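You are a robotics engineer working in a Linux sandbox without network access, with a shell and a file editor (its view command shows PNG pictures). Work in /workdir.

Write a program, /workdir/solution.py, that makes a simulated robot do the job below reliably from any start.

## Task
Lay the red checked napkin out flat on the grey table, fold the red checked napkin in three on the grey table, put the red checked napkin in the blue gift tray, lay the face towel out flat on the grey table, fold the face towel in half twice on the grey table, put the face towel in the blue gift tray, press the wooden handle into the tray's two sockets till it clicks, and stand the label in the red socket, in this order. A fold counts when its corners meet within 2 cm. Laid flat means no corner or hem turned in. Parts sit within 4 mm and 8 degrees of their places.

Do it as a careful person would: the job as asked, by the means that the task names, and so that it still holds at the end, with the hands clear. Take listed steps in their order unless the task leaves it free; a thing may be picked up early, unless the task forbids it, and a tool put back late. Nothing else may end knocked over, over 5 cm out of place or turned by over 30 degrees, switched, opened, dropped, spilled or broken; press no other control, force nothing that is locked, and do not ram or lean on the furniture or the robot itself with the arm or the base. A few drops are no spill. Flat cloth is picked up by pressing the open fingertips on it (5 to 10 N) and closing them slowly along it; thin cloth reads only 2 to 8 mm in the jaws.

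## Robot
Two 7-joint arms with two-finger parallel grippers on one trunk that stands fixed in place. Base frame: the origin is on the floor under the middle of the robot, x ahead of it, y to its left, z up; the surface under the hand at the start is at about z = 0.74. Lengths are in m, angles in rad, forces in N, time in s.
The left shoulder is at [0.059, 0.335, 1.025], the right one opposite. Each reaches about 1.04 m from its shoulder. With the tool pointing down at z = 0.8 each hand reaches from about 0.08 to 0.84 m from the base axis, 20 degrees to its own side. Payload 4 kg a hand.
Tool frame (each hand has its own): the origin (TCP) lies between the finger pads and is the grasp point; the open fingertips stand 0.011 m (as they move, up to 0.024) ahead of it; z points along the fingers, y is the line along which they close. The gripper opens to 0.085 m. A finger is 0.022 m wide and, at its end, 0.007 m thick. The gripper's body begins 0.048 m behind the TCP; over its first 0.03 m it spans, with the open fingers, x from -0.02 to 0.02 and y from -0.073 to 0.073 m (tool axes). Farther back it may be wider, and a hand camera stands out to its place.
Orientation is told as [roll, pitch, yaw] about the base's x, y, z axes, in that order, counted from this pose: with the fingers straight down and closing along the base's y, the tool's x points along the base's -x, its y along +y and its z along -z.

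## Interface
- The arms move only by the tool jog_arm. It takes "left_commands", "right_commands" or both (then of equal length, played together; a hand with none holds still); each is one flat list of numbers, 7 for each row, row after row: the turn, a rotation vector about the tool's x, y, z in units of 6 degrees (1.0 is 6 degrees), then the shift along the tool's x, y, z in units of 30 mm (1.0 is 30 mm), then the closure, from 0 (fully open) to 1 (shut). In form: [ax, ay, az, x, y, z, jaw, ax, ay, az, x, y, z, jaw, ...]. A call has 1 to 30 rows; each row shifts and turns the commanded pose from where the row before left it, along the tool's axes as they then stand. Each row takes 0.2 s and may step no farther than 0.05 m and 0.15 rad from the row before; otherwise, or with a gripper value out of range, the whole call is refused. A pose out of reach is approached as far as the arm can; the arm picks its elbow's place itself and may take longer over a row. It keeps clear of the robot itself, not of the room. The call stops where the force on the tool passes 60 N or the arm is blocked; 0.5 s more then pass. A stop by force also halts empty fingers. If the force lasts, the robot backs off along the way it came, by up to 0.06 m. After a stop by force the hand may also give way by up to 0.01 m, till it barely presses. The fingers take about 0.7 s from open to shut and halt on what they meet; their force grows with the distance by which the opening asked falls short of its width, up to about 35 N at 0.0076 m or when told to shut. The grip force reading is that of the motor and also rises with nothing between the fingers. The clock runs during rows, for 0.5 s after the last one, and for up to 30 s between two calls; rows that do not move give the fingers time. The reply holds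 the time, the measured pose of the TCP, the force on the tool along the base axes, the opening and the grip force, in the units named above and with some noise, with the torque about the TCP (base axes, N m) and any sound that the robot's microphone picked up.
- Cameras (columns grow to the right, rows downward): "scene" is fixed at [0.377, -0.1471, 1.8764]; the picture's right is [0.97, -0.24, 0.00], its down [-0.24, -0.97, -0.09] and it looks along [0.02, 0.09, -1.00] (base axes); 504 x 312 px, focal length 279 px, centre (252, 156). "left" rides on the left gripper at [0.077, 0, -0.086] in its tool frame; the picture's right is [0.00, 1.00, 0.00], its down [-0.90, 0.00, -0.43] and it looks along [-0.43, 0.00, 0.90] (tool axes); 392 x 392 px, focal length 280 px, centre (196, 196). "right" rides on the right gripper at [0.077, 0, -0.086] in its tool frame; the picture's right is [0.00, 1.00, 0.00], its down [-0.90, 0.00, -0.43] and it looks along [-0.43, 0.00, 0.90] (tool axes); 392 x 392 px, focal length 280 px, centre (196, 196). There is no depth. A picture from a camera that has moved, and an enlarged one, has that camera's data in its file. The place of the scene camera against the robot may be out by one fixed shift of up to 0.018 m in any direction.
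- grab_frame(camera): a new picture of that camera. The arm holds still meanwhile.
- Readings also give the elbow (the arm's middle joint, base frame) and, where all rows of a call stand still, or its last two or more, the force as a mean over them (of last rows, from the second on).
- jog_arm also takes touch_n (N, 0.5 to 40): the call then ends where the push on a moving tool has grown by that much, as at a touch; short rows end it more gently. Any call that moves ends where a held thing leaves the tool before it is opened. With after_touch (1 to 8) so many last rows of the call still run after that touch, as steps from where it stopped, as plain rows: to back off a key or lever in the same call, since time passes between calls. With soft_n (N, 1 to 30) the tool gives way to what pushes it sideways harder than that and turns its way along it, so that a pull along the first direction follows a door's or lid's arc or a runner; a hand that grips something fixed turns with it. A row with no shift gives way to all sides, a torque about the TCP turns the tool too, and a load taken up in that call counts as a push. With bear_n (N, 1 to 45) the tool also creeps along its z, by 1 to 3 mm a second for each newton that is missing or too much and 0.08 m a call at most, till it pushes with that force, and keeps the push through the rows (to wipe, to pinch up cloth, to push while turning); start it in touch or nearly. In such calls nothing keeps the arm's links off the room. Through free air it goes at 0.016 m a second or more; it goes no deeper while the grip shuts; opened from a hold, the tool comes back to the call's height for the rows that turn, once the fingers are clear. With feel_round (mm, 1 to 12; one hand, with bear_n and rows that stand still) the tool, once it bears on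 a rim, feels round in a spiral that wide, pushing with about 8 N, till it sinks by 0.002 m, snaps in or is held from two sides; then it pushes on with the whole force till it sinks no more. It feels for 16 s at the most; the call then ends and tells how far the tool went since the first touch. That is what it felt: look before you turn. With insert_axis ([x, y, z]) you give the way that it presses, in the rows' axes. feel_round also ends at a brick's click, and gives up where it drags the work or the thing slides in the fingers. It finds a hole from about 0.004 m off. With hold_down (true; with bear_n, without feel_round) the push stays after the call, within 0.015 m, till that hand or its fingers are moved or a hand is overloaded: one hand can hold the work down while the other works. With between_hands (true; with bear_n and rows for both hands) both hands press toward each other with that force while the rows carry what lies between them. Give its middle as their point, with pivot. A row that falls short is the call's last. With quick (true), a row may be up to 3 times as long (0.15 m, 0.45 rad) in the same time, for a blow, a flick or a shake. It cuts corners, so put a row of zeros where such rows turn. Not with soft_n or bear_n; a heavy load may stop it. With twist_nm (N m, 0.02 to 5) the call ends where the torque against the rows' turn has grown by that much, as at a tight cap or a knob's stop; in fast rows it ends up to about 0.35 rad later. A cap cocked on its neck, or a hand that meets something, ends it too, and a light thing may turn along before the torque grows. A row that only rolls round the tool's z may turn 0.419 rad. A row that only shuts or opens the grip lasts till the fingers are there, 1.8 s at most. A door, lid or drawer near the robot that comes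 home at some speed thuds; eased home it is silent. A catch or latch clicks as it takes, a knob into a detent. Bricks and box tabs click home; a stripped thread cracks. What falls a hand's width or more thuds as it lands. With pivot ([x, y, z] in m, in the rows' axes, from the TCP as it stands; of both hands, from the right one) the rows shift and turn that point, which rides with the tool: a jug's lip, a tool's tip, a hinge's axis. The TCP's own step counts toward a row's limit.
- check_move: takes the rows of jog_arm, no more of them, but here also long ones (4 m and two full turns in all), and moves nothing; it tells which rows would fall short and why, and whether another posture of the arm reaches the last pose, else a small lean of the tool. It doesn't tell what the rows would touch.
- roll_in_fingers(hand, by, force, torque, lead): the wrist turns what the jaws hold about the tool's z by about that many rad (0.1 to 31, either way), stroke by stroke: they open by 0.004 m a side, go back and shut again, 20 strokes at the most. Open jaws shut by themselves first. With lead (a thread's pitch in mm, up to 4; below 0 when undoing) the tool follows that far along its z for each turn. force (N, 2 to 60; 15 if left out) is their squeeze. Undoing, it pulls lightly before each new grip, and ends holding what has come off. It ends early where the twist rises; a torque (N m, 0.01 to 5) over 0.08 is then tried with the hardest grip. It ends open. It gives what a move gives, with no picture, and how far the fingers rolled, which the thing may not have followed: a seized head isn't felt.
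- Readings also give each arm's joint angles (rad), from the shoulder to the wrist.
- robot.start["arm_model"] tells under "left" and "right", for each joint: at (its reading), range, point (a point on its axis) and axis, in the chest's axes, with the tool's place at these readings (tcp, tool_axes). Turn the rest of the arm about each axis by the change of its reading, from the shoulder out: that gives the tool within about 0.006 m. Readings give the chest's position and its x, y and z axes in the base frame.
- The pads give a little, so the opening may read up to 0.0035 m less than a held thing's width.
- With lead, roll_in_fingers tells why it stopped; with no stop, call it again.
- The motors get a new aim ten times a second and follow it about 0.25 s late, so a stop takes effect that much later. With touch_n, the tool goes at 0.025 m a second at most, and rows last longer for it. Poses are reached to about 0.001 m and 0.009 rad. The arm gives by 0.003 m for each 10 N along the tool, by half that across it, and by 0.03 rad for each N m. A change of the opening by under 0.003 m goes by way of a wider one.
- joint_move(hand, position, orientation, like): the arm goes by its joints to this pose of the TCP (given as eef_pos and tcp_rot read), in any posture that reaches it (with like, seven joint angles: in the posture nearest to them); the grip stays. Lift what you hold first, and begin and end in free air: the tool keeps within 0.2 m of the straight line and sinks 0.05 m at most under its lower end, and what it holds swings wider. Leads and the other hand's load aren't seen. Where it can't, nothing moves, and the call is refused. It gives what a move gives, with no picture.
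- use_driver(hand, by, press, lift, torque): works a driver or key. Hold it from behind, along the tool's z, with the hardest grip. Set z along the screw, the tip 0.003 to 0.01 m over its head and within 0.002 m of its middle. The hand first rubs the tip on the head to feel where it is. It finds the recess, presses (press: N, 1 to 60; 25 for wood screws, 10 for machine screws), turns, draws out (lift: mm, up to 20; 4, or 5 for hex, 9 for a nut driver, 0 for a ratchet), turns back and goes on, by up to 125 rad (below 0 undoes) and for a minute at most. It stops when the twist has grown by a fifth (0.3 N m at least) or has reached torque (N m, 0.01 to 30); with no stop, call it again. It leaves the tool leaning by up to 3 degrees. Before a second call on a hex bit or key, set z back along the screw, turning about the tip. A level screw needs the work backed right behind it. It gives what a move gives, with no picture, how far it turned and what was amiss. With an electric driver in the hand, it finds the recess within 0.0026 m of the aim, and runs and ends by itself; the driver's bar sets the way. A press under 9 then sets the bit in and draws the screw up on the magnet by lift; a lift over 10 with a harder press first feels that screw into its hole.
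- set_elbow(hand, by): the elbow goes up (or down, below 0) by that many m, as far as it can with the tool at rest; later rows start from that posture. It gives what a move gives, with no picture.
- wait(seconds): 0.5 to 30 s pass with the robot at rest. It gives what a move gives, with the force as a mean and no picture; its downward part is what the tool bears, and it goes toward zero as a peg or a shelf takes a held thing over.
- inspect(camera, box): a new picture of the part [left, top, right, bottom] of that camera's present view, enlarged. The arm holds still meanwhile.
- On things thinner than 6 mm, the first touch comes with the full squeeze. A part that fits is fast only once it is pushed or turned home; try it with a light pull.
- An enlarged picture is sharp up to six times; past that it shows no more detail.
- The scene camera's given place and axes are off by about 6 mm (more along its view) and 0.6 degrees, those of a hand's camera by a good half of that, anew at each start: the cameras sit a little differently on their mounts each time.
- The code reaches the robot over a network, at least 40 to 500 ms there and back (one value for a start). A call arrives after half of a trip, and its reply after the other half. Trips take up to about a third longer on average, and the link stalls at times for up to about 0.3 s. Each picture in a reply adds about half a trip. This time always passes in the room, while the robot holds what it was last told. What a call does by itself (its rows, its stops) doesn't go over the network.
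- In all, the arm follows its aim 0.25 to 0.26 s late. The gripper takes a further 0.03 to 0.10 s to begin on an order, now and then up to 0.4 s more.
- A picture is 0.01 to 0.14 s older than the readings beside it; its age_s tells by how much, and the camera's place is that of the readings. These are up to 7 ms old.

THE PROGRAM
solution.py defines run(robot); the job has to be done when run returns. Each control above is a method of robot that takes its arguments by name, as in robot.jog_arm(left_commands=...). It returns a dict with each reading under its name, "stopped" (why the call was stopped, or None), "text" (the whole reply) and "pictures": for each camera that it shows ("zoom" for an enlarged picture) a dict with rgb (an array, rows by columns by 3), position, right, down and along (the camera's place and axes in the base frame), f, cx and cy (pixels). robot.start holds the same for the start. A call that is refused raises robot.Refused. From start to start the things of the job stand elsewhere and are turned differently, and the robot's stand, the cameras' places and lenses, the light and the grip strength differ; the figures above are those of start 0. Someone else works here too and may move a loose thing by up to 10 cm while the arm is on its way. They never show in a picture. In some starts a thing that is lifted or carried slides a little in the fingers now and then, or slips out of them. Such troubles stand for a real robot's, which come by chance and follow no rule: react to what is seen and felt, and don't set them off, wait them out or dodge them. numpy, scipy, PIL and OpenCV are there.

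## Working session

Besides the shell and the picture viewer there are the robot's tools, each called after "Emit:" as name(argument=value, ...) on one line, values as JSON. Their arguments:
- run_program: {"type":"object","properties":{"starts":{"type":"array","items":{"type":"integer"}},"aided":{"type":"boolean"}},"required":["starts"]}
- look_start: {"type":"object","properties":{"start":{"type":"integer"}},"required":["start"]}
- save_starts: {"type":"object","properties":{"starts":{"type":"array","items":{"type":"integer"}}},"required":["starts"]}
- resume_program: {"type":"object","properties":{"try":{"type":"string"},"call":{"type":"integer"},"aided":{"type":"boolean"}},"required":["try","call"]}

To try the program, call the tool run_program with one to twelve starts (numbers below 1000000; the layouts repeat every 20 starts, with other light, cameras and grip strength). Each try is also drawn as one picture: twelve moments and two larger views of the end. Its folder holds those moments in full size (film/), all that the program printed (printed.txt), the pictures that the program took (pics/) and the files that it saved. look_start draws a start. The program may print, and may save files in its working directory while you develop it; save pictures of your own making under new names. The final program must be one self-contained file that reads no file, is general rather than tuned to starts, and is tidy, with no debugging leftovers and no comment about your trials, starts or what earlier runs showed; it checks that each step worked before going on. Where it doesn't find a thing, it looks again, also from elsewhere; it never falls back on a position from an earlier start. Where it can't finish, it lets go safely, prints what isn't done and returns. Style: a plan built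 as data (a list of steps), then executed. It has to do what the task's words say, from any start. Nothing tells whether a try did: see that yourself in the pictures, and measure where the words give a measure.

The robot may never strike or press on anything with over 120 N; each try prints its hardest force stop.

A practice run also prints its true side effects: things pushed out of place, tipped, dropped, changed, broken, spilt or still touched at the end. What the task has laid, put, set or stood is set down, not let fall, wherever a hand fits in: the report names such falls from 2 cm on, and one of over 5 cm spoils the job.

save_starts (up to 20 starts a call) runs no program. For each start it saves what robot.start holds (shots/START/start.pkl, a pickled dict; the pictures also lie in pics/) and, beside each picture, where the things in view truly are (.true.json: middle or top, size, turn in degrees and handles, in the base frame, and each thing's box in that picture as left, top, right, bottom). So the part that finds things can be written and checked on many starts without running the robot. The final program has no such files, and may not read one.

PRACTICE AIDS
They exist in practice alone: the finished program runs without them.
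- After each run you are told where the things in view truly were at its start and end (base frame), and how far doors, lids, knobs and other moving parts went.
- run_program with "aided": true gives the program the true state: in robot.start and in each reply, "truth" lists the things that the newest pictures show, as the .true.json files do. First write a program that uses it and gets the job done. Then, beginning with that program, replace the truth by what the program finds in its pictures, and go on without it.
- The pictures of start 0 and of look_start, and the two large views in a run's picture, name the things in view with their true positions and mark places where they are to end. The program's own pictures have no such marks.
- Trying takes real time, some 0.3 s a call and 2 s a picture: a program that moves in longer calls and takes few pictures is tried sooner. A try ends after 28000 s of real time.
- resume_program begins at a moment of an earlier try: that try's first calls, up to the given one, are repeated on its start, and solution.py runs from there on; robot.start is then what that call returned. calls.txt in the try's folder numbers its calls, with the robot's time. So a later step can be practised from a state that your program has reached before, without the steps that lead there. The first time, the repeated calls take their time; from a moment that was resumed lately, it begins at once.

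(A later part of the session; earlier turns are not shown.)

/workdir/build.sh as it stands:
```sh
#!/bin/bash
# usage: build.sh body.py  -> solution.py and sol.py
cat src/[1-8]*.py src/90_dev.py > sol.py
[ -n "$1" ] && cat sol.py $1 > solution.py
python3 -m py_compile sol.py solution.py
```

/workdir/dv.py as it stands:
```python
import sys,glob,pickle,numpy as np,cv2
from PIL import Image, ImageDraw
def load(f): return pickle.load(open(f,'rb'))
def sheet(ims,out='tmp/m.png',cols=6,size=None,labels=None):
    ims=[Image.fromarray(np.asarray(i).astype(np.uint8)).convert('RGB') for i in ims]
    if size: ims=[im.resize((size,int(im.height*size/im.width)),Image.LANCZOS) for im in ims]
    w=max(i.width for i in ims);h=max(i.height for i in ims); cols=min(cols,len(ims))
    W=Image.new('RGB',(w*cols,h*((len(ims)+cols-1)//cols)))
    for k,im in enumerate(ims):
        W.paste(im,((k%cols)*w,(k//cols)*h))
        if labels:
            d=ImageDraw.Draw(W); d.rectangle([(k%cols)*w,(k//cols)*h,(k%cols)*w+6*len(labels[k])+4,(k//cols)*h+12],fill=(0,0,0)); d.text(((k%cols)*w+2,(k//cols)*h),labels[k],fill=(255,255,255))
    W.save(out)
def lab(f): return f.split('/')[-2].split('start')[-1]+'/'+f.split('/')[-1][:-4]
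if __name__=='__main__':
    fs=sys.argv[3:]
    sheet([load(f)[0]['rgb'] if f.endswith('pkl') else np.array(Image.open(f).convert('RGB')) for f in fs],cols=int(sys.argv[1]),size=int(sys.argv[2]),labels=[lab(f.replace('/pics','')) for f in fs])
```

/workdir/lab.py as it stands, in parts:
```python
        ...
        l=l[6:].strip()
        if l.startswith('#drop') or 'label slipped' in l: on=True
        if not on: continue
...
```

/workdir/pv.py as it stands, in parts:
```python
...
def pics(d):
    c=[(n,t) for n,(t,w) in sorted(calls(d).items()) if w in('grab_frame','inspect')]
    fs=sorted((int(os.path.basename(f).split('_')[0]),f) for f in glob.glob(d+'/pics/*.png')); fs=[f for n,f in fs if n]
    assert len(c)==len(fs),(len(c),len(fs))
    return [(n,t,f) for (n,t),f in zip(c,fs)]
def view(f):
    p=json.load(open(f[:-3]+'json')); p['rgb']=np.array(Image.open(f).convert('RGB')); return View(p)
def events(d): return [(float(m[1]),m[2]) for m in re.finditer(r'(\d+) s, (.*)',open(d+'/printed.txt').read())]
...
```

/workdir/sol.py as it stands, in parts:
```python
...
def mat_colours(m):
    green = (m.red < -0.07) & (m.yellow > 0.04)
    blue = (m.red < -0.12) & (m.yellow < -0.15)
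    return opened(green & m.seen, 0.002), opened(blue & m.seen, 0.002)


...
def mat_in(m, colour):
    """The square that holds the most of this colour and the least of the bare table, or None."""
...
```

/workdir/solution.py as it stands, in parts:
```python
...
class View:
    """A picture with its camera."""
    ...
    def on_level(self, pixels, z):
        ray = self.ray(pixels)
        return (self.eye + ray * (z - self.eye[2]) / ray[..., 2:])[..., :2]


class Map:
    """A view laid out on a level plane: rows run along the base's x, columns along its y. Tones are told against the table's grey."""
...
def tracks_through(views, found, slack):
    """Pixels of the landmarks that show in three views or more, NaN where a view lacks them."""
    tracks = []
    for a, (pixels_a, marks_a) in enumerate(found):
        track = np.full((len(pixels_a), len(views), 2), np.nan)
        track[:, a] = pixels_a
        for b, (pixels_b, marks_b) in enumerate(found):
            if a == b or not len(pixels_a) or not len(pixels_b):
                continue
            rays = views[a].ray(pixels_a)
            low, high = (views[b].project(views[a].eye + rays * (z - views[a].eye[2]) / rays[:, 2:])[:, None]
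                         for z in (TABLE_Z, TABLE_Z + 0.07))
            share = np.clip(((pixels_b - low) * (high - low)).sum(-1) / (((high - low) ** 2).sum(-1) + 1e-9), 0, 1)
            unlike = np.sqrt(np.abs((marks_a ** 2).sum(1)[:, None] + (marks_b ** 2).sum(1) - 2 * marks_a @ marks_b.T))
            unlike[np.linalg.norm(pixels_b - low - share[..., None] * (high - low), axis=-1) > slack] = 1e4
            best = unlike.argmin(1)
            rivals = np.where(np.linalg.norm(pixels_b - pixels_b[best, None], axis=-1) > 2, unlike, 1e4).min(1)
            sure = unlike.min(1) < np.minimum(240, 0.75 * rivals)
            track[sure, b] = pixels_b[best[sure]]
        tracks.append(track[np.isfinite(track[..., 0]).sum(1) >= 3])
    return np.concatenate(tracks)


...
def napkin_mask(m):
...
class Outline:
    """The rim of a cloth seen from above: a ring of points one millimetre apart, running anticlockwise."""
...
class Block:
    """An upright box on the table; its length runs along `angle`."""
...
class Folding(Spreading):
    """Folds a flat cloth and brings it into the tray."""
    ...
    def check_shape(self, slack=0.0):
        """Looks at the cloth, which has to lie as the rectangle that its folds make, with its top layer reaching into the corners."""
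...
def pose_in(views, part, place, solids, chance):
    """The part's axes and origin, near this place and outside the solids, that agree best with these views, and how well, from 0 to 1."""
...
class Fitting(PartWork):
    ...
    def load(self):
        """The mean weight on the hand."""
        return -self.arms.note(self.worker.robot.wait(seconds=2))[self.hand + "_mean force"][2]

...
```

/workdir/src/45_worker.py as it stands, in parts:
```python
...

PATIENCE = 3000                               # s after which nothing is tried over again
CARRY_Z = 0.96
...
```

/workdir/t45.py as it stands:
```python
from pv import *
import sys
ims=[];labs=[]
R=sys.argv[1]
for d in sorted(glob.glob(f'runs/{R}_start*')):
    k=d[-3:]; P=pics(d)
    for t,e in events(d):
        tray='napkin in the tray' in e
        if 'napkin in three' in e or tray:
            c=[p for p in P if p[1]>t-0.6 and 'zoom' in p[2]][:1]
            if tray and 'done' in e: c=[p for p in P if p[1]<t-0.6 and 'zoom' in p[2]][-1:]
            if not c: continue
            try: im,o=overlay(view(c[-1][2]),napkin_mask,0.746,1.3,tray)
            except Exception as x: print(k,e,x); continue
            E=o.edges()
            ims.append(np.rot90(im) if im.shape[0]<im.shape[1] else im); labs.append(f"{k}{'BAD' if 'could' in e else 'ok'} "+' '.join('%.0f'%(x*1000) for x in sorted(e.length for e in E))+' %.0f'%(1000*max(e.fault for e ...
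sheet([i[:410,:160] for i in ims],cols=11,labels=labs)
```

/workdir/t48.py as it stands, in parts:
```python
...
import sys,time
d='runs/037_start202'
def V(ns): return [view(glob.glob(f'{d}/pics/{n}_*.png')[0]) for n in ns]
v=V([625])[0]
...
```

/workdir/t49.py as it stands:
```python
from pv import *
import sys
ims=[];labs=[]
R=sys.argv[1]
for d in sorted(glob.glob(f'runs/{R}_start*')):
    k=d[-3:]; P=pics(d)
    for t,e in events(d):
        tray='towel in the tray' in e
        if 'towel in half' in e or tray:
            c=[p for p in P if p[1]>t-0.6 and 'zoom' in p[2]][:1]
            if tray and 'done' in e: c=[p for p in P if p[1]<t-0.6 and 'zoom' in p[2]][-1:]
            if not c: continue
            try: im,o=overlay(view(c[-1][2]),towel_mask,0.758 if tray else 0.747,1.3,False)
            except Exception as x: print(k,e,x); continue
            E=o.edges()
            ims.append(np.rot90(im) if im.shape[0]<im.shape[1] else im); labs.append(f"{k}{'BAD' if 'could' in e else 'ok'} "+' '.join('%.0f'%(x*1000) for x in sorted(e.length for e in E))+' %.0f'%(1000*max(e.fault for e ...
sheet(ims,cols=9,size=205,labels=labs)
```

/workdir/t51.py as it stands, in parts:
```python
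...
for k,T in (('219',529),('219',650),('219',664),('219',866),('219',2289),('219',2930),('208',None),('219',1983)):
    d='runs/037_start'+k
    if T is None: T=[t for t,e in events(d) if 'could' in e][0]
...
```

```bash
cd /workdir; sed -i 's/^PATIENCE = 3000/PATIENCE = 3600/' src/45_worker.py; ./build.sh; python3 tidy.py; diff old/solution_037.py solution.py; timeout 250 python3 mock.py 0 runs/027_start0/v002.pkl | tail -8; cat > t52.py <<'E'
from pv import *
import solution as S, types
def V(f):
    p=json.load(open(f[:-3]+'json')); p['rgb']=np.array(Image.open(f).convert('RGB')); return S.View(p)
for k,T,mis in (('219',898,0),('219',1983,1),('219',2289,2),('219',2930,3),('208',426,0),('200',None,0)):
    d='runs/037_start'+k
    if T is None: T=[t for t,e in events(d) if 'in three' in e][0]
    n,t,f=[p for p in pics(d) if p[1]>T-0.7 and 'zoom' in p[2]][0]
    m=S.Map(V(f),0.745,(0.3,0.7),(-0.3,0.06)); o=S.Outline(m,S.napkin_mask(m))
    me=types.SimpleNamespace(look=lambda:o,outline=o,misfolds=mis,cloth=S.NAPKIN,parts=(3,1),layers=3)
    try: S.Folding.check_shape(me); print(k,T,'ok')
    except S.StepFailed as x: print(k,T,x,me.misfolds)
d='runs/037_start202'
H=S.Block((0.611,-0.1155),-1.568,*S.HOLDER_SIZE); sol=[S.Block((0.8,0.3),0,.1,.1,.85)]
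print(S.pose_in([V(glob.glob(f'{d}/pics/{n}_*.png')[0]) for n in (671,673,675)],S.LABEL,np.array((0.5,-0.12)),sol,H,np.random.default_rng(0))[1:])
for k in ('200','216'):
    d='runs/037_start'+k; T=[t for t,e in events(d) if 'label slipped' in e][0]
    P=[p for p in pics(d) if p[1]>T][:6]
    for Q in (P[:3],P[3:]):
        vs=[V(p[2]) for p in Q]; pl=vs[0].on_level(np.array([[196,196]]),0.77)[0]
        print(k,np.round(pl,2),S.pose_in(vs,S.LABEL,pl,sol,H,np.random.default_rng(0))[1:])
print(sorted(S.SEARCH_GRID,key=lambda place: np.linalg.norm(np.subtract(place,np.array([.45,-.1]))))[:4])
E
python3 t52.py
```

```text
unused defs []
single names []
unread attrs set()
UNDEFINED top self
lines 2203 long [] semicolons [4]
606a607,610
>     def corners(self, border):
>         return np.array([np.r_[self.at(end * (self.length / 2 + border), side * (self.width / 2 + border)), z]
>                          for end, side, z in itertools.product((1, -1), (1, -1), (TABLE_Z, self.top))])
> 
635c639
< PATIENCE = 3000                               # s after which nothing is tried over again
---
> PATIENCE = 3600                               # s after which nothing is tried over again
1486,1488c1490,1495
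<         edges, leeway = sorted(self.look().edges(), key=lambda e: e.length), min(0.0165 + 0.001 * self.misfolds, 0.0195)
<         errors = [e.length - self.cloth.side / n - 0.002 for e, n in zip(edges, np.repeat(self.parts, 2))]
<         if max(*np.abs(errors), *(e.fault for e in edges)) > 0.017 + slack:
---
>         edges, leeway = sorted(self.look().edges(), key=lambda e: e.length), min(0.0167 + 0.001 * self.misfolds, 0.0195)
>         errors = np.array([e.length for e in edges]) - self.cloth.side / np.repeat(self.parts, 2) - 0.002
>         if self.parts[1] == 1:                # a strip's short ends give no sure lines
>             errors[2:] = errors[2:].mean()
>         if max(*np.abs(errors), *(e.fault for e in edges)) > leeway + slack:
>             self.misfolds += 1
1588a1596
>         """A pale hem is lost against the tray's weave, so a checked cloth looks narrower there than it is."""
1590c1598
<         self.check_shape(0.005)
---
>         self.check_shape(0.008 if self.cloth.checked else 0.005)
1704c1712
< def pose_in(views, part, place, solids, chance):
---
> def pose_in(views, part, place, solids, holder, chance):
1708a1717,1723
>     def telling(view, colour):
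>         """Where this colour shows; the holder's wood is too like the stick's to count."""
>         mask = showing(view, colour)
>         if colour is is_stick:
>             cv2.fillConvexPoly(mask, cv2.convexHull(view.project(holder.corners(0.003)).astype(np.int32)), 0)
>         return mask
> 
1731c1746
<     layers = {colour: blurred([showing(view, colour) for view in views], 1.2) for colour in {mark.colour for mark in part.marks}}
---
>     layers = {colour: blurred([telling(view, colour) for view in views], 1.2) for colour in {mark.colour for mark in part.marks}}
1751a1767,1768
> SEARCH_GRID = [(x, y) for x in (0.37, 0.55, 0.74) for y in (-0.53, -0.31, -0.08, 0.2)]      # each spot is in all the views of one of these
> 
1789c1806
<         found = pose_in(views, self.part, place, solids, worker.chance)
---
>         found = pose_in(views, self.part, place, solids, self.things.holder, worker.chance)
1795c1812,1813
<         for place, border in [(self.at, 0.14)] + [(p, 0.3) for p in [self.at] + LOOKOUTS]:
---
>         grid = sorted(SEARCH_GRID, key=lambda place: np.linalg.norm(np.subtract(place, self.at)))
>         for place, border in [(self.at, 0.14)] + [(p, 0.3) for p in [self.at] + grid]:
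0 s, done: calibrate the right camera.
0 s, done: survey the table.
0 s, could not slide the holder out of the way: the holder is nowhere to be seen.
0 s, could not slide the holder out of the way: the holder is nowhere to be seen.
0 s, done: slide the holder back to its place.
0 s, done: slide the mats back to their places.
0 s, done: take the hands clear.
Not done: slide the holder out of the way; lay the red checked napkin out flat; fold the red checked napkin in three; put the red checked napkin in the tray; lay the face towel out flat; fold the face towel in half; fold the face towel in half again; put the face towel in the tray; slide the holder within reach; press the wooden handle into the tray's sockets; stand the label in the red socket.
219 898 the corners of the red checked napkin do not meet 1
219 1983 the corners of the red checked napkin do not meet 2
219 2289 ok
219 2930 ok
208 426 ok
200 364.0 ok
(array([ 0.38840318, -0.24716572,  0.75035793]), 0.5261193513870239)
200 [ 0.41 -0.34] (array([ 0.44066557, -0.27093341,  0.74345391]), 0.6106529831886292)
200 [ 0.43 -0.22] (array([ 0.43968198, -0.27084842,  0.74591926]), 0.6593921184539795)
216 [ 0.41 -0.25] (array([ 0.46642279, -0.19119025,  0.74601906]), 0.9626322984695435)
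216 [ 0.45 -0.15] (array([ 0.46706877, -0.18859495,  0.74524204]), 0.9210513830184937)
[(0.37, -0.08), (0.55, -0.08), (0.37, -0.31), (0.55, -0.31)]
```

```bash
cd /workdir; cp solution.py old/solution_038.py; cp -r src old/src_038; python3 -c "import ast;ast.parse(open('solution.py').read())"; grep -n "open(\|log(\|state(\|draw(\|pickle\|truth" solution.py | grep -v "np.log\|press_open\|def " ; head -30 solution.py
```

```text
"""Packs the gift tray: spreads, folds and stows the napkin and the face towel, then fits the handle and the label.

Everything is found in the pictures of the hand cameras, which are calibrated first. The job is the list of steps in
plan_for(); each step looks or feels whether it worked, and run() repeats it, or goes back, where it did not.
"""
import copy
import itertools
from collections import Counter, namedtuple

import cv2
import numpy as np
from scipy import ndimage, optimize
from scipy.spatial.transform import Rotation

HANDS = ("left", "right")
SIDE = {"left": 1.0, "right": -1.0}
FULL_OPENING = 0.0853
QUARTER = np.pi / 2
EASY_POSTURE = np.array([-0.7, 0.3, -0.7, 1.5, 0.1, 1.5, 2.5])      # joint angles with the elbow up and the wrist free to wind
GIVE = np.array([0.00015, 0.00015, 0.0003])   # m the arm yields for each newton


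class StepFailed(Exception):
    """A step of the plan could not be brought to its end."""


# ------------------------------------------------------------------ geometry

def unit(v):
    v = np.asarray(v, float)
```

Emit:
run_program(starts=[202,220,221,222,224,227,229,230,232,235,238,239])

```text
start 202: the program ran to its end; ended at 1672 s after 983 calls; force stops 0; side effects: none; picture: runs/038_start202/film.png
truly, at the start (base frame, m): red checked napkin middle [0.416, 0.217, 0.766]; grey table top [0.605, -0.1, 0.74], turned -90.0 degrees; blue gift tray top [0.5, -0.415, 0.743], turned -90.0 degrees; face towel middle [0.637, 0.221, 0.759]; label middle [0.664, 0.01, 0.79], turned -66.0 degrees; tray handle middle [0.725, -0.136, 0.819], turned -66.0 degrees; woven table mat middle [0.387, 0.156, 0.741], turned -88.0 degrees; gift tray middle [0.492, -0.415, 0.769], turned -90.0 degrees; woven table mat middle [0.649, 0.163, 0.741], turned -98.0 degrees
truly, at the end (base frame, m): red checked napkin middle [0.489, -0.415, 0.747]; grey table top [0.605, -0.1, 0.74], turned -90.0 degrees; blue gift tray top [0.499, -0.41, 0.743], turned -91.0 degrees; face towel middle [0.511, -0.415, 0.76]; label middle [0.315, -0.409, 0.814], turned -90.0 degrees; tray handle middle [0.499, -0.41, 0.834], turned -91.0 degrees; gift tray middle [0.491, -0.41, 0.769], turned -91.0 degrees; woven table mat middle [0.387, 0.157, 0.741], turned -88.0 degrees
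7 s, done: bring the arms into their easy posture.
34 s, done: calibrate the left camera.
75 s, done: calibrate the right camera.
104 s, done: survey the table.
132 s, done: slide the holder out of the way.
641 s, done: lay the red checked napkin out flat.
672 s, done: fold the red checked napkin in three.
719 s, done: put the red checked napkin in the tray.
897 s, done: lay the face towel out flat.
921 s, done: fold the face towel in half.
947 s, could not fold the face towel in half again: the top layer of the face towel falls short.
1035 s, done: lay the face towel out flat.
1066 s, done: fold the face towel in half.
1092 s, could not fold the face towel in half again: the top layer of the face towel falls short.
1186 s, done: lay the face towel out flat.
1211 s, could not fold the face towel in half: the top layer of the face towel falls short.
1357 s, done: lay the face towel out flat.
1380 s, done: fold the face towel in half.
1406 s, done: fold the face towel in half again.
1440 s, done: put the face towel in the tray.
1472 s, done: slide the holder within reach.
1546 s, done: press the wooden handle into the tray's sockets.
1636 s, done: stand the label in the red socket.
1665 s, done: slide the holder back to its place.
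1668 s, done: slide the mats back to their places.
1672 s, done: take the hands clear.

start 220: the program ran to its end; ended at 2115 s after 1147 calls; force stops 0; side effects: none; picture: runs/038_start220/film.png
truly, at the start (base frame, m): red checked napkin middle [0.412, 0.218, 0.767]; grey table top [0.605, -0.1, 0.74], turned -90.0 degrees; blue gift tray top [0.5, -0.415, 0.743], turned -90.0 degrees; face towel middle [0.636, 0.221, 0.76]; label middle [0.584, 0.062, 0.79], turned -76.0 degrees; tray handle middle [0.62, -0.093, 0.819], turned -76.0 degrees; gift tray middle [0.492, -0.415, 0.769], turned -90.0 degrees; woven table mat middle [0.394, 0.215, 0.741], turned -89.0 degrees; trimmings holder middle [0.617, -0.069, 0.752], turned -76.0 degrees; woven table mat middle [0.631, 0.247, 0.741], turned -86.0 degrees
truly, at the end (base frame, m): red checked napkin middle [0.478, -0.412, 0.747]; grey table top [0.605, -0.1, 0.74], turned -90.0 degrees; blue gift tray top [0.498, -0.413, 0.743], turned -91.0 degrees; face towel middle [0.522, -0.421, 0.759]; label middle [0.313, -0.409, 0.813], turned -90.0 degrees; tray handle middle [0.498, -0.413, 0.834], turned -91.0 degrees; gift tray middle [0.49, -0.413, 0.769], turned -91.0 degrees; woven table mat middle [0.394, 0.215, 0.741], turned -89.0 degrees; woven table mat middle [0.628, 0.252, 0.741], turned -85.0 degrees
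7 s, done: bring the arms into their easy posture.
36 s, done: calibrate the left camera.
74 s, done: calibrate the right camera.
102 s, done: survey the table.
133 s, done: slide the holder out of the way.
634 s, done: lay the red checked napkin out flat.
667 s, could not fold the red checked napkin in three: the corners of the red checked napkin do not meet.
950 s, done: lay the red checked napkin out flat.
983 s, done: fold the red checked napkin in three.
1032 s, done: put the red checked napkin in the tray.
1366 s, done: lay the face towel out flat.
1403 s, done: fold the face towel in half.
1430 s, could not fold the face towel in half again: the top layer of the face towel falls short.
1590 s, done: lay the face towel out flat.
1615 s, done: fold the face towel in half.
1643 s, done: fold the face towel in half again.
1675 s, could not put the face towel in the tray: the corners of the face towel do not meet.
1833 s, done: lay the face towel out flat.
1857 s, done: fold the face towel in half.
1884 s, done: fold the face towel in half again.
1919 s, done: put the face towel in the tray.
1951 s, done: slide the holder within reach.
2014 s, done: press the wooden handle into the tray's sockets.
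2078 s, done: stand the label in the red socket.
2107 s, done: slide the holder back to its place.
2110 s, done: slide the mats back to their places.
2114 s, done: take the hands clear.

start 221: the program ran to its end; ended at 1142 s after 634 calls; force stops 0; side effects: none; picture: runs/038_start221/film.png
truly, at the start (base frame, m): red checked napkin middle [0.41, 0.22, 0.767]; grey table top [0.605, -0.1, 0.74], turned -90.0 degrees; blue gift tray top [0.5, -0.415, 0.743], turned -90.0 degrees; face towel middle [0.636, 0.224, 0.761]; label middle [0.631, 0.026, 0.79], turned -80.0 degrees; tray handle middle [0.655, -0.131, 0.819], turned -80.0 degrees; woven table mat middle [0.403, 0.22, 0.741], turned -96.0 degrees; woven table mat middle [0.625, 0.217, 0.741], turned -93.0 degrees; gift tray middle [0.492, -0.415, 0.769], turned -90.0 degrees
truly, at the end (base frame, m): red checked napkin middle [0.474, -0.396, 0.748]; grey table top [0.605, -0.1, 0.74], turned -90.0 degrees; blue gift tray top [0.5, -0.409, 0.743], turned -91.0 degrees; face towel middle [0.505, -0.412, 0.76]; label middle [0.314, -0.406, 0.813], turned -91.0 degrees; tray handle middle [0.5, -0.409, 0.834], turned -91.0 degrees; gift tray middle [0.492, -0.409, 0.769], turned -91.0 degrees; woven table mat middle [0.386, 0.222, 0.741], turned -96.0 degrees; woven table mat middle [0.624, 0.219, 0.741], turned -94.0 degrees
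19 s, done: bring the arms into their easy posture.
47 s, done: calibrate the left camera.
87 s, done: calibrate the right camera.
115 s, done: survey the table.
144 s, done: slide the holder out of the way.
472 s, done: lay the red checked napkin out flat.
505 s, done: fold the red checked napkin in three.
552 s, done: put the red checked napkin in the tray.
850 s, done: lay the face towel out flat.
874 s, done: fold the face towel in half.
900 s, done: fold the face towel in half again.
935 s, done: put the face towel in the tray.
969 s, done: slide the holder within reach.
1031 s, done: press the wooden handle into the tray's sockets.
1093 s, done: stand the label in the red socket.
1121 s, done: slide the holder back to its place.
1138 s, done: slide the mats back to their places.
1142 s, done: take the hands clear.

start 222: the program ran to its end; ended at 1277 s after 631 calls; force stops 0; side effects: none; picture: runs/038_start222/film.png
truly, at the start (base frame, m): red checked napkin middle [0.416, 0.217, 0.766]; grey table top [0.605, -0.1, 0.74], turned -90.0 degrees; blue gift tray top [0.5, -0.415, 0.743], turned -90.0 degrees; face towel middle [0.636, 0.221, 0.759]; label middle [0.664, 0.011, 0.79], turned -66.0 degrees; tray handle middle [0.726, -0.136, 0.819], turned -66.0 degrees; gift tray middle [0.492, -0.415, 0.769], turned -90.0 degrees; woven table mat middle [0.387, 0.156, 0.741], turned -88.0 degrees; woven table mat middle [0.649, 0.163, 0.741], turned -98.0 degrees; trimmings holder middle [0.719, -0.113, 0.752], turned -66.0 degrees
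truly, at the end (base frame, m): red checked napkin middle [0.483, -0.409, 0.747]; grey table top [0.605, -0.1, 0.74], turned -90.0 degrees; blue gift tray top [0.498, -0.413, 0.743], turned -91.0 degrees; face towel middle [0.514, -0.418, 0.761]; label middle [0.314, -0.412, 0.813], turned -90.0 degrees; tray handle middle [0.498, -0.413, 0.834], turned -91.0 degrees; gift tray middle [0.49, -0.413, 0.769], turned -91.0 degrees; woven table mat middle [0.387, 0.157, 0.741], turned -88.0 degrees
7 s, done: bring the arms into their easy posture.
42 s, done: calibrate the left camera.
90 s, done: calibrate the right camera.
123 s, done: survey the table.
157 s, done: slide the holder out of the way.
430 s, done: lay the red checked napkin out flat.
468 s, could not fold the red checked napkin in three: the corners of the red checked napkin do not meet.
661 s, done: lay the red checked napkin out flat.
699 s, done: fold the red checked napkin in three.
753 s, done: put the red checked napkin in the tray.
957 s, done: lay the face towel out flat.
984 s, done: fold the face towel in half.
1014 s, done: fold the face towel in half again.
1054 s, done: put the face towel in the tray.
1091 s, done: slide the holder within reach.
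1162 s, done: press the wooden handle into the tray's sockets.
1234 s, done: stand the label in the red socket.
1267 s, done: slide the holder back to its place.
1271 s, done: slide the mats back to their places.
1276 s, done: take the hands clear.

start 224: the program ran to its end; ended at 1084 s after 547 calls; force stops 0; side effects: none; picture: runs/038_start224/film.png
truly, at the start (base frame, m): red checked napkin middle [0.412, 0.219, 0.768]; grey table top [0.605, -0.1, 0.74], turned -90.0 degrees; blue gift tray top [0.5, -0.415, 0.743], turned -90.0 degrees; face towel middle [0.636, 0.223, 0.76]; label middle [0.588, 0.031, 0.79], turned -76.0 degrees; tray handle middle [0.623, -0.124, 0.819], turned -76.0 degrees; gift tray middle [0.492, -0.415, 0.769], turned -90.0 degrees; woven table mat middle [0.398, 0.238, 0.741], turned -82.0 degrees; woven table mat middle [0.648, 0.201, 0.741], turned -81.0 degrees; trimmings holder middle [0.62, -0.1, 0.752], turned -76.0 degrees
truly, at the end (base frame, m): red checked napkin middle [0.486, -0.416, 0.746]; grey table top [0.605, -0.1, 0.74], turned -90.0 degrees; blue gift tray top [0.5, -0.414, 0.743], turned -91.0 degrees; face towel middle [0.522, -0.426, 0.759]; label middle [0.315, -0.413, 0.813], turned -91.0 degrees; tray handle middle [0.5, -0.414, 0.834], turned -91.0 degrees; gift tray middle [0.492, -0.414, 0.769], turned -91.0 degrees; woven table mat middle [0.399, 0.238, 0.741], turned -82.0 degrees
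6 s, done: bring the arms into their easy posture.
38 s, done: calibrate the left camera.
84 s, done: calibrate the right camera.
112 s, done: survey the table.
144 s, done: slide the holder out of the way.
587 s, done: lay the red checked napkin out flat.
622 s, done: fold the red checked napkin in three.
675 s, done: put the red checked napkin in the tray.
766 s, done: lay the face towel out flat.
792 s, done: fold the face towel in half.
820 s, done: fold the face towel in half again.
858 s, done: put the face towel in the tray.
893 s, done: slide the holder within reach.
974 s, done: press the wooden handle into the tray's sockets.
1043 s, done: stand the label in the red socket.
1075 s, done: slide the holder back to its place.
1079 s, done: slide the mats back to their places.
1084 s, done: take the hands clear.

start 227: the program ran to its end; ended at 2315 s after 1277 calls; force stops 0; side effects: none; picture: runs/038_start227/film.png
truly, at the start (base frame, m): red checked napkin middle [0.401, 0.225, 0.764]; grey table top [0.605, -0.1, 0.74], turned -90.0 degrees; blue gift tray top [0.5, -0.415, 0.743], turned -90.0 degrees; face towel middle [0.636, 0.224, 0.762]; label middle [0.648, 0.065, 0.79], turned -92.0 degrees; tray handle middle [0.638, -0.094, 0.819], turned -92.0 degrees; woven table mat middle [0.387, 0.127, 0.741], turned -90.0 degrees; woven table mat middle [0.651, 0.221, 0.741], turned -98.0 degrees; trimmings holder middle [0.642, -0.07, 0.752], turned -92.0 degrees; gift tray middle [0.492, -0.415, 0.769], turned -90.0 degrees
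truly, at the end (base frame, m): red checked napkin middle [0.479, -0.407, 0.747]; grey table top [0.605, -0.1, 0.74], turned -90.0 degrees; blue gift tray top [0.498, -0.411, 0.743], turned -91.0 degrees; face towel middle [0.508, -0.409, 0.761]; label middle [0.312, -0.406, 0.813], turned -91.0 degrees; tray handle middle [0.498, -0.411, 0.834], turned -91.0 degrees; gift tray middle [0.49, -0.411, 0.769], turned -91.0 degrees; woven table mat middle [0.381, 0.131, 0.741], turned -92.0 degrees; woven table mat middle [0.651, 0.226, 0.741], turned -98.0 degrees
7 s, done: bring the arms into their easy posture.
37 s, done: calibrate the left camera.
76 s, done: calibrate the right camera.
108 s, done: survey the table.
139 s, done: slide the holder out of the way.
362 s, done: lay the red checked napkin out flat.
396 s, done: fold the red checked napkin in three.
440 s, could not put the red checked napkin in the tray: the corners of the red checked napkin do not meet.
978 s, done: lay the red checked napkin out flat.
1012 s, could not fold the red checked napkin in three: the corners of the red checked napkin do not meet.
1302 s, done: lay the red checked napkin out flat.
1336 s, done: fold the red checked napkin in three.
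1385 s, done: put the red checked napkin in the tray.
1643 s, done: lay the face towel out flat.
1680 s, could not fold the face towel in half: the top layer of the face towel falls short.
2013 s, done: lay the face towel out flat.
2038 s, done: fold the face towel in half.
2065 s, done: fold the face towel in half again.
2104 s, done: put the face towel in the tray.
2138 s, done: slide the holder within reach.
2208 s, done: press the wooden handle into the tray's sockets.
2277 s, done: stand the label in the red socket.
2307 s, done: slide the holder back to its place.
2311 s, done: slide the mats back to their places.
2315 s, done: take the hands clear.

start 229: the program ran to its end; ended at 1356 s after 773 calls; force stops 0; side effects: none; picture: runs/038_start229/film.png
truly, at the start (base frame, m): red checked napkin middle [0.409, 0.225, 0.765]; grey table top [0.605, -0.1, 0.74], turned -90.0 degrees; blue gift tray top [0.5, -0.415, 0.743], turned -90.0 degrees; face towel middle [0.636, 0.224, 0.762]; label middle [0.52, 0.059, 0.79], turned -75.0 degrees; tray handle middle [0.559, -0.095, 0.819], turned -75.0 degrees; trimmings holder middle [0.556, -0.071, 0.752], turned -75.0 degrees; woven table mat middle [0.403, 0.247, 0.741], turned -97.0 degrees; woven table mat middle [0.633, 0.237, 0.741], turned -92.0 degrees; gift tray middle [0.492, -0.415, 0.769], turned -90.0 degrees
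truly, at the end (base frame, m): red checked napkin middle [0.478, -0.407, 0.747]; grey table top [0.605, -0.1, 0.74], turned -90.0 degrees; blue gift tray top [0.496, -0.408, 0.743], turned -92.0 degrees; face towel middle [0.509, -0.416, 0.761]; label middle [0.313, -0.401, 0.813], turned -90.0 degrees; tray handle middle [0.496, -0.408, 0.834], turned -92.0 degrees; gift tray middle [0.488, -0.408, 0.769], turned -92.0 degrees; woven table mat middle [0.403, 0.247, 0.741], turned -97.0 degrees; woven table mat middle [0.634, 0.238, 0.741], turned -91.0 degrees
6 s, done: bring the arms into their easy posture.
33 s, done: calibrate the left camera.
74 s, done: calibrate the right camera.
97 s, done: survey the table.
126 s, done: slide the holder out of the way.
488 s, done: lay the red checked napkin out flat.
520 s, could not fold the red checked napkin in three: the corners of the red checked napkin do not meet.
898 s, done: lay the red checked napkin out flat.
931 s, done: fold the red checked napkin in three.
978 s, done: put the red checked napkin in the tray.
1058 s, done: lay the face towel out flat.
1087 s, done: fold the face towel in half.
1113 s, done: fold the face towel in half again.
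1147 s, done: put the face towel in the tray.
1179 s, done: slide the holder within reach.
1246 s, done: press the wooden handle into the tray's sockets.
1308 s, done: stand the label in the red socket.
1336 s, done: slide the holder back to its place.
1352 s, done: slide the mats back to their places.
1356 s, done: take the hands clear.

start 230: the program ran to its end; ended at 1341 s after 653 calls; force stops 0; side effects: napkin mat was pushed out of place; picture: runs/038_start230/film.png
truly, at the start (base frame, m): red checked napkin middle [0.405, 0.227, 0.764]; grey table top [0.605, -0.1, 0.74], turned -90.0 degrees; blue gift tray top [0.5, -0.415, 0.743], turned -90.0 degrees; face towel middle [0.636, 0.223, 0.759]; label middle [0.565, 0.017, 0.79], turned -86.0 degrees; tray handle middle [0.572, -0.142, 0.819], turned -86.0 degrees; trimmings holder middle [0.573, -0.117, 0.752], turned -86.0 degrees; woven table mat middle [0.389, 0.226, 0.741], turned -94.0 degrees; woven table mat middle [0.643, 0.23, 0.741], turned -81.0 degrees; gift tray middle [0.492, -0.415, 0.769], turned -90.0 degrees
truly, at the end (base frame, m): red checked napkin middle [0.474, -0.413, 0.747]; grey table top [0.605, -0.1, 0.74], turned -90.0 degrees; blue gift tray top [0.501, -0.412, 0.743], turned -91.0 degrees; face towel middle [0.512, -0.415, 0.758]; label middle [0.317, -0.407, 0.814], turned -91.0 degrees; tray handle middle [0.501, -0.412, 0.834], turned -91.0 degrees; gift tray middle [0.493, -0.411, 0.769], turned -91.0 degrees; woven table mat middle [0.332, 0.226, 0.741], turned -91.0 degrees; woven table mat middle [0.644, 0.23, 0.741], turned -80.0 degrees
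7 s, done: bring the arms into their easy posture.
40 s, done: calibrate the left camera.
82 s, done: calibrate the right camera.
110 s, done: survey the table.
143 s, done: slide the holder out of the way.
696 s, done: lay the red checked napkin out flat.
732 s, done: fold the red checked napkin in three.
786 s, done: put the red checked napkin in the tray.
880 s, done: lay the face towel out flat.
906 s, done: fold the face towel in half.
935 s, done: fold the face towel in half again.
973 s, done: put the face towel in the tray.
1009 s, done: slide the holder within reach.
1064 s, could not press the wooden handle into the tray's sockets: the wooden handle slipped out of the fingers.
1188 s, done: press the wooden handle into the tray's sockets.
1285 s, done: stand the label in the red socket.
1318 s, done: slide the holder back to its place.
1336 s, done: slide the mats back to their places.
1341 s, done: take the hands clear.

start 232: the program ran to its end; ended at 3644 s after 2073 calls; force stops 6, the hardest at 82 N; side effects: none; picture: runs/038_start232/film.png
truly, at the start (base frame, m): red checked napkin middle [0.412, 0.22, 0.766]; grey table top [0.605, -0.1, 0.74], turned -90.0 degrees; blue gift tray top [0.5, -0.415, 0.743], turned -90.0 degrees; face towel middle [0.635, 0.224, 0.761]; label middle [0.728, 0.026, 0.79], turned -92.0 degrees; tray handle middle [0.719, -0.133, 0.819], turned -92.0 degrees; woven table mat middle [0.402, 0.135, 0.741], turned -89.0 degrees; woven table mat middle [0.621, 0.204, 0.741], turned -85.0 degrees; gift tray middle [0.492, -0.415, 0.769], turned -90.0 degrees
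truly, at the end (base frame, m): red checked napkin middle [0.536, -0.122, 0.743]; grey table top [0.605, -0.1, 0.74], turned -90.0 degrees; blue gift tray top [0.817, -0.128, 0.793], turned 1.0 degrees; face towel middle [0.635, 0.224, 0.761]; label middle [0.848, 0.029, 0.758], turned -85.0 degrees; woven table mat middle [0.415, 0.149, 0.741], turned -84.0 degrees; woven table mat middle [0.621, 0.204, 0.741], turned -85.0 degrees
19 s, done: bring the arms into their easy posture.
47 s, done: calibrate the left camera.
88 s, done: calibrate the right camera.
113 s, done: survey the table.
143 s, done: slide the holder out of the way.
901 s, done: lay the red checked napkin out flat.
933 s, done: fold the red checked napkin in three.
992 s, could not put the red checked napkin in the tray: the gift tray is nowhere to be seen.
1779 s, done: lay the red checked napkin out flat.
1811 s, done: fold the red checked napkin in three.
1869 s, could not put the red checked napkin in the tray: the gift tray is nowhere to be seen.
2480 s, done: lay the red checked napkin out flat.
2514 s, done: fold the red checked napkin in three.
2574 s, could not put the red checked napkin in the tray: the gift tray is nowhere to be seen.
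3087 s, done: lay the red checked napkin out flat.
3120 s, could not fold the red checked napkin in three: the corners of the red checked napkin do not meet.
3361 s, done: lay the red checked napkin out flat.
3394 s, could not fold the red checked napkin in three: the corners of the red checked napkin do not meet.
3600 s, could not lay the red checked napkin out flat: the red checked napkin does not come to lie flat.
3636 s, could not slide the holder back to its place: the holder is nowhere to be seen.
3640 s, done: slide the mats back to their places.
3644 s, done: take the hands clear.
Not done: lay the red checked napkin out flat; fold the red checked napkin in three; put the red checked napkin in the tray; lay the face towel out flat; fold the face towel in half; fold the face towel in half again; put the face towel in the tray; slide the holder within reach; press the wooden handle into the tray's sockets; stand the label in the red socket; slide the holder back to its place.

start 235: the program ran to its end; ended at 1020 s after 469 calls; force stops 0; side effects: none; picture: runs/038_start235/film.png
truly, at the start (base frame, m): red checked napkin middle [0.41, 0.221, 0.769]; grey table top [0.605, -0.1, 0.74], turned -90.0 degrees; blue gift tray top [0.5, -0.415, 0.743], turned -90.0 degrees; face towel middle [0.635, 0.224, 0.762]; label middle [0.74, 0.037, 0.79], turned -107.0 degrees; tray handle middle [0.691, -0.114, 0.819], turned -107.0 degrees; woven table mat middle [0.386, 0.228, 0.741], turned -92.0 degrees; woven table mat middle [0.634, 0.209, 0.741], turned -108.0 degrees; gift tray middle [0.492, -0.415, 0.769], turned -90.0 degrees
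truly, at the end (base frame, m): red checked napkin middle [0.477, -0.417, 0.746]; grey table top [0.605, -0.1, 0.74], turned -90.0 degrees; blue gift tray top [0.499, -0.413, 0.743], turned -91.0 degrees; face towel middle [0.511, -0.414, 0.76]; label middle [0.315, -0.411, 0.813], turned -93.0 degrees; tray handle middle [0.499, -0.413, 0.834], turned -91.0 degrees; gift tray middle [0.491, -0.413, 0.769], turned -91.0 degrees; woven table mat middle [0.386, 0.228, 0.741], turned -92.0 degrees; woven table mat middle [0.634, 0.209, 0.741], turned -108.0 degrees
20 s, done: bring the arms into their easy posture.
58 s, done: calibrate the left camera.
104 s, done: calibrate the right camera.
136 s, done: survey the table.
184 s, done: slide the holder out of the way.
412 s, done: lay the red checked napkin out flat.
454 s, done: fold the red checked napkin in three.
513 s, done: put the red checked napkin in the tray.
636 s, done: lay the face towel out flat.
680 s, done: fold the face towel in half.
713 s, done: fold the face towel in half again.
756 s, done: put the face towel in the tray.
794 s, done: slide the holder within reach.
885 s, done: press the wooden handle into the tray's sockets.
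974 s, done: stand the label in the red socket.
1009 s, done: slide the holder back to its place.
1014 s, done: slide the mats back to their places.
1020 s, done: take the hands clear.

start 238: the program ran to its end; ended at 1358 s after 664 calls; force stops 0; side effects: none; picture: runs/038_start238/film.png
truly, at the start (base frame, m): red checked napkin middle [0.407, 0.22, 0.768]; grey table top [0.605, -0.1, 0.74], turned -90.0 degrees; blue gift tray top [0.5, -0.415, 0.743], turned -90.0 degrees; face towel middle [0.635, 0.224, 0.762]; label middle [0.607, 0.035, 0.79], turned -115.0 degrees; tray handle middle [0.537, -0.108, 0.819], turned -115.0 degrees; woven table mat middle [0.407, 0.2, 0.741], turned -89.0 degrees; woven table mat middle [0.631, 0.213, 0.741], turned -92.0 degrees; trimmings holder middle [0.55, -0.087, 0.752], turned -115.0 degrees; gift tray middle [0.492, -0.415, 0.769], turned -90.0 degrees
truly, at the end (base frame, m): red checked napkin middle [0.478, -0.406, 0.746]; grey table top [0.605, -0.1, 0.74], turned -90.0 degrees; blue gift tray top [0.498, -0.412, 0.743], turned -91.0 degrees; face towel middle [0.511, -0.414, 0.759]; label middle [0.313, -0.41, 0.814], turned -93.0 degrees; tray handle middle [0.498, -0.412, 0.834], turned -91.0 degrees; gift tray middle [0.49, -0.412, 0.769], turned -91.0 degrees; woven table mat middle [0.407, 0.2, 0.741], turned -89.0 degrees; woven table mat middle [0.63, 0.214, 0.741], turned -91.0 degrees
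7 s, done: bring the arms into their easy posture.
42 s, done: calibrate the left camera.
89 s, done: calibrate the right camera.
120 s, done: survey the table.
155 s, done: slide the holder out of the way.
712 s, done: lay the red checked napkin out flat.
749 s, done: fold the red checked napkin in three.
804 s, done: put the red checked napkin in the tray.
1037 s, done: lay the face towel out flat.
1065 s, done: fold the face towel in half.
1096 s, done: fold the face towel in half again.
1135 s, done: put the face towel in the tray.
1171 s, done: slide the holder within reach.
1242 s, done: press the wooden handle into the tray's sockets.
1314 s, done: stand the label in the red socket.
1348 s, done: slide the holder back to its place.
1352 s, done: slide the mats back to their places.
1357 s, done: take the hands clear.

start 239: the program ran to its end; ended at 1795 s after 957 calls; force stops 0; side effects: none; picture: runs/038_start239/film.png
truly, at the start (base frame, m): red checked napkin middle [0.41, 0.222, 0.767]; grey table top [0.605, -0.1, 0.74], turned -90.0 degrees; blue gift tray top [0.5, -0.415, 0.743], turned -90.0 degrees; face towel middle [0.635, 0.224, 0.761]; label middle [0.732, 0.036, 0.79], turned -93.0 degrees; tray handle middle [0.72, -0.122, 0.819], turned -93.0 degrees; woven table mat middle [0.407, 0.258, 0.741], turned -88.0 degrees; woven table mat middle [0.634, 0.204, 0.741], turned -96.0 degrees; gift tray middle [0.492, -0.415, 0.769], turned -90.0 degrees
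truly, at the end (base frame, m): red checked napkin middle [0.484, -0.418, 0.747]; grey table top [0.605, -0.1, 0.74], turned -90.0 degrees; blue gift tray top [0.5, -0.412, 0.743], turned -91.0 degrees; face towel middle [0.504, -0.414, 0.758]; label middle [0.315, -0.408, 0.813], turned -90.0 degrees; tray handle middle [0.5, -0.412, 0.834], turned -91.0 degrees; gift tray middle [0.492, -0.412, 0.769], turned -91.0 degrees; woven table mat middle [0.407, 0.258, 0.741], turned -88.0 degrees; woven table mat middle [0.633, 0.213, 0.741], turned -96.0 degrees
19 s, done: bring the arms into their easy posture.
49 s, done: calibrate the left camera.
90 s, done: calibrate the right camera.
120 s, done: survey the table.
151 s, done: slide the holder out of the way.
373 s, done: lay the red checked napkin out flat.
407 s, could not fold the red checked napkin in three: the corners of the red checked napkin do not meet.
699 s, done: lay the red checked napkin out flat.
733 s, could not fold the red checked napkin in three: the corners of the red checked napkin do not meet.
1093 s, done: lay the red checked napkin out flat.
1127 s, done: fold the red checked napkin in three.
1177 s, done: put the red checked napkin in the tray.
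1506 s, done: lay the face towel out flat.
1531 s, done: fold the face towel in half.
1559 s, done: fold the face towel in half again.
1595 s, done: put the face towel in the tray.
1627 s, done: slide the holder within reach.
1691 s, done: press the wooden handle into the tray's sockets.
1756 s, done: stand the label in the red socket.
1787 s, done: slide the holder back to its place.
1790 s, done: slide the mats back to their places.
1795 s, done: take the hands clear.
```

```bash
cd /workdir; grep -n -i "force\b\|stopped\|blocked" runs/038_start232/calls.txt | head -8 | cut -c1-200; sed -n '70,100p' runs/038_start232/calls.txt | cut -c1-110; cat > t53.py <<'E'
from pv import *
ims=[];labs=[]
d='runs/038_start232'
for n,t,f in [p for p in pics(d) if 88<p[1]<1000 and 'zoom' not in p[2]][:42]:
    ims.append(view(f).rgb); labs.append('232 %.0f'%t)
d='runs/038_start230'
for n,t,f in [p for p in pics(d) if 106<p[1]<110.6 or p[1]>1318]:
    v=view(f); ims.append(v.rgb); labs.append('230 %.0f'%t)
    m=Map(v,0.743,(0.26,0.8),(-0.125,0.54))
    print(t,[(np.round(b.middle,3),round(np.degrees(b.angle))) if b else None for b in (mat_in(m,c) for c in mat_colours(m))])
sheet(ims,out='tmp/m2.png',cols=9,size=210,labels=labs)
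E
timeout 60 python3 t53.py; timeout 60 python3 t45.py 038; cp tmp/m.png tmp/m3.png; timeout 60 python3 t49.py 038
```

```text
70 117.7 s grab_frame
71 117.9 s inspect
72 118.7 s jog_arm
73 119.6 s joint_move
74 120.4 s jog_arm
75 122.9 s joint_move
76 127.4 s jog_arm
77 130.0 s jog_arm
78 132.6 s jog_arm
79 134.4 s jog_arm
80 136.9 s jog_arm
81 139.6 s jog_arm
82 143.0 s jog_arm
83 143.1 s grab_frame
84 143.3 s inspect
85 146.0 s jog_arm
86 146.1 s grab_frame
87 146.3 s inspect
88 149.1 s jog_arm
89 150.6 s jog_arm
90 151.8 s jog_arm
91 153.2 s jog_arm
92 154.2 s jog_arm
93 160.6 s jog_arm
94 162.0 s jog_arm
95 166.6 s jog_arm
96 167.8 s jog_arm
97 169.3 s jog_arm
98 170.5 s jog_arm
99 174.9 s jog_arm
100 175.0 s grab_frame
107.5 [(array([0.882, 0.404]), 3), None]
108.0 [(array([0.883, 0.405]), 5), None]
110.5 [(array([0.314, 0.231]), -5), (array([0.644, 0.229]), 9)]
1318.2 [None, None]
1321.7 [(array([0.39 , 0.225]), -3), (array([0.645, 0.23 ]), 9)]
1336.3 [(array([0.333, 0.227]), -1), (array([0.645, 0.23 ]), 9)]
232 could not put the red checked napkin in the tray: the gift tray is nowhere to be seen. max() iterable argument is empty
```

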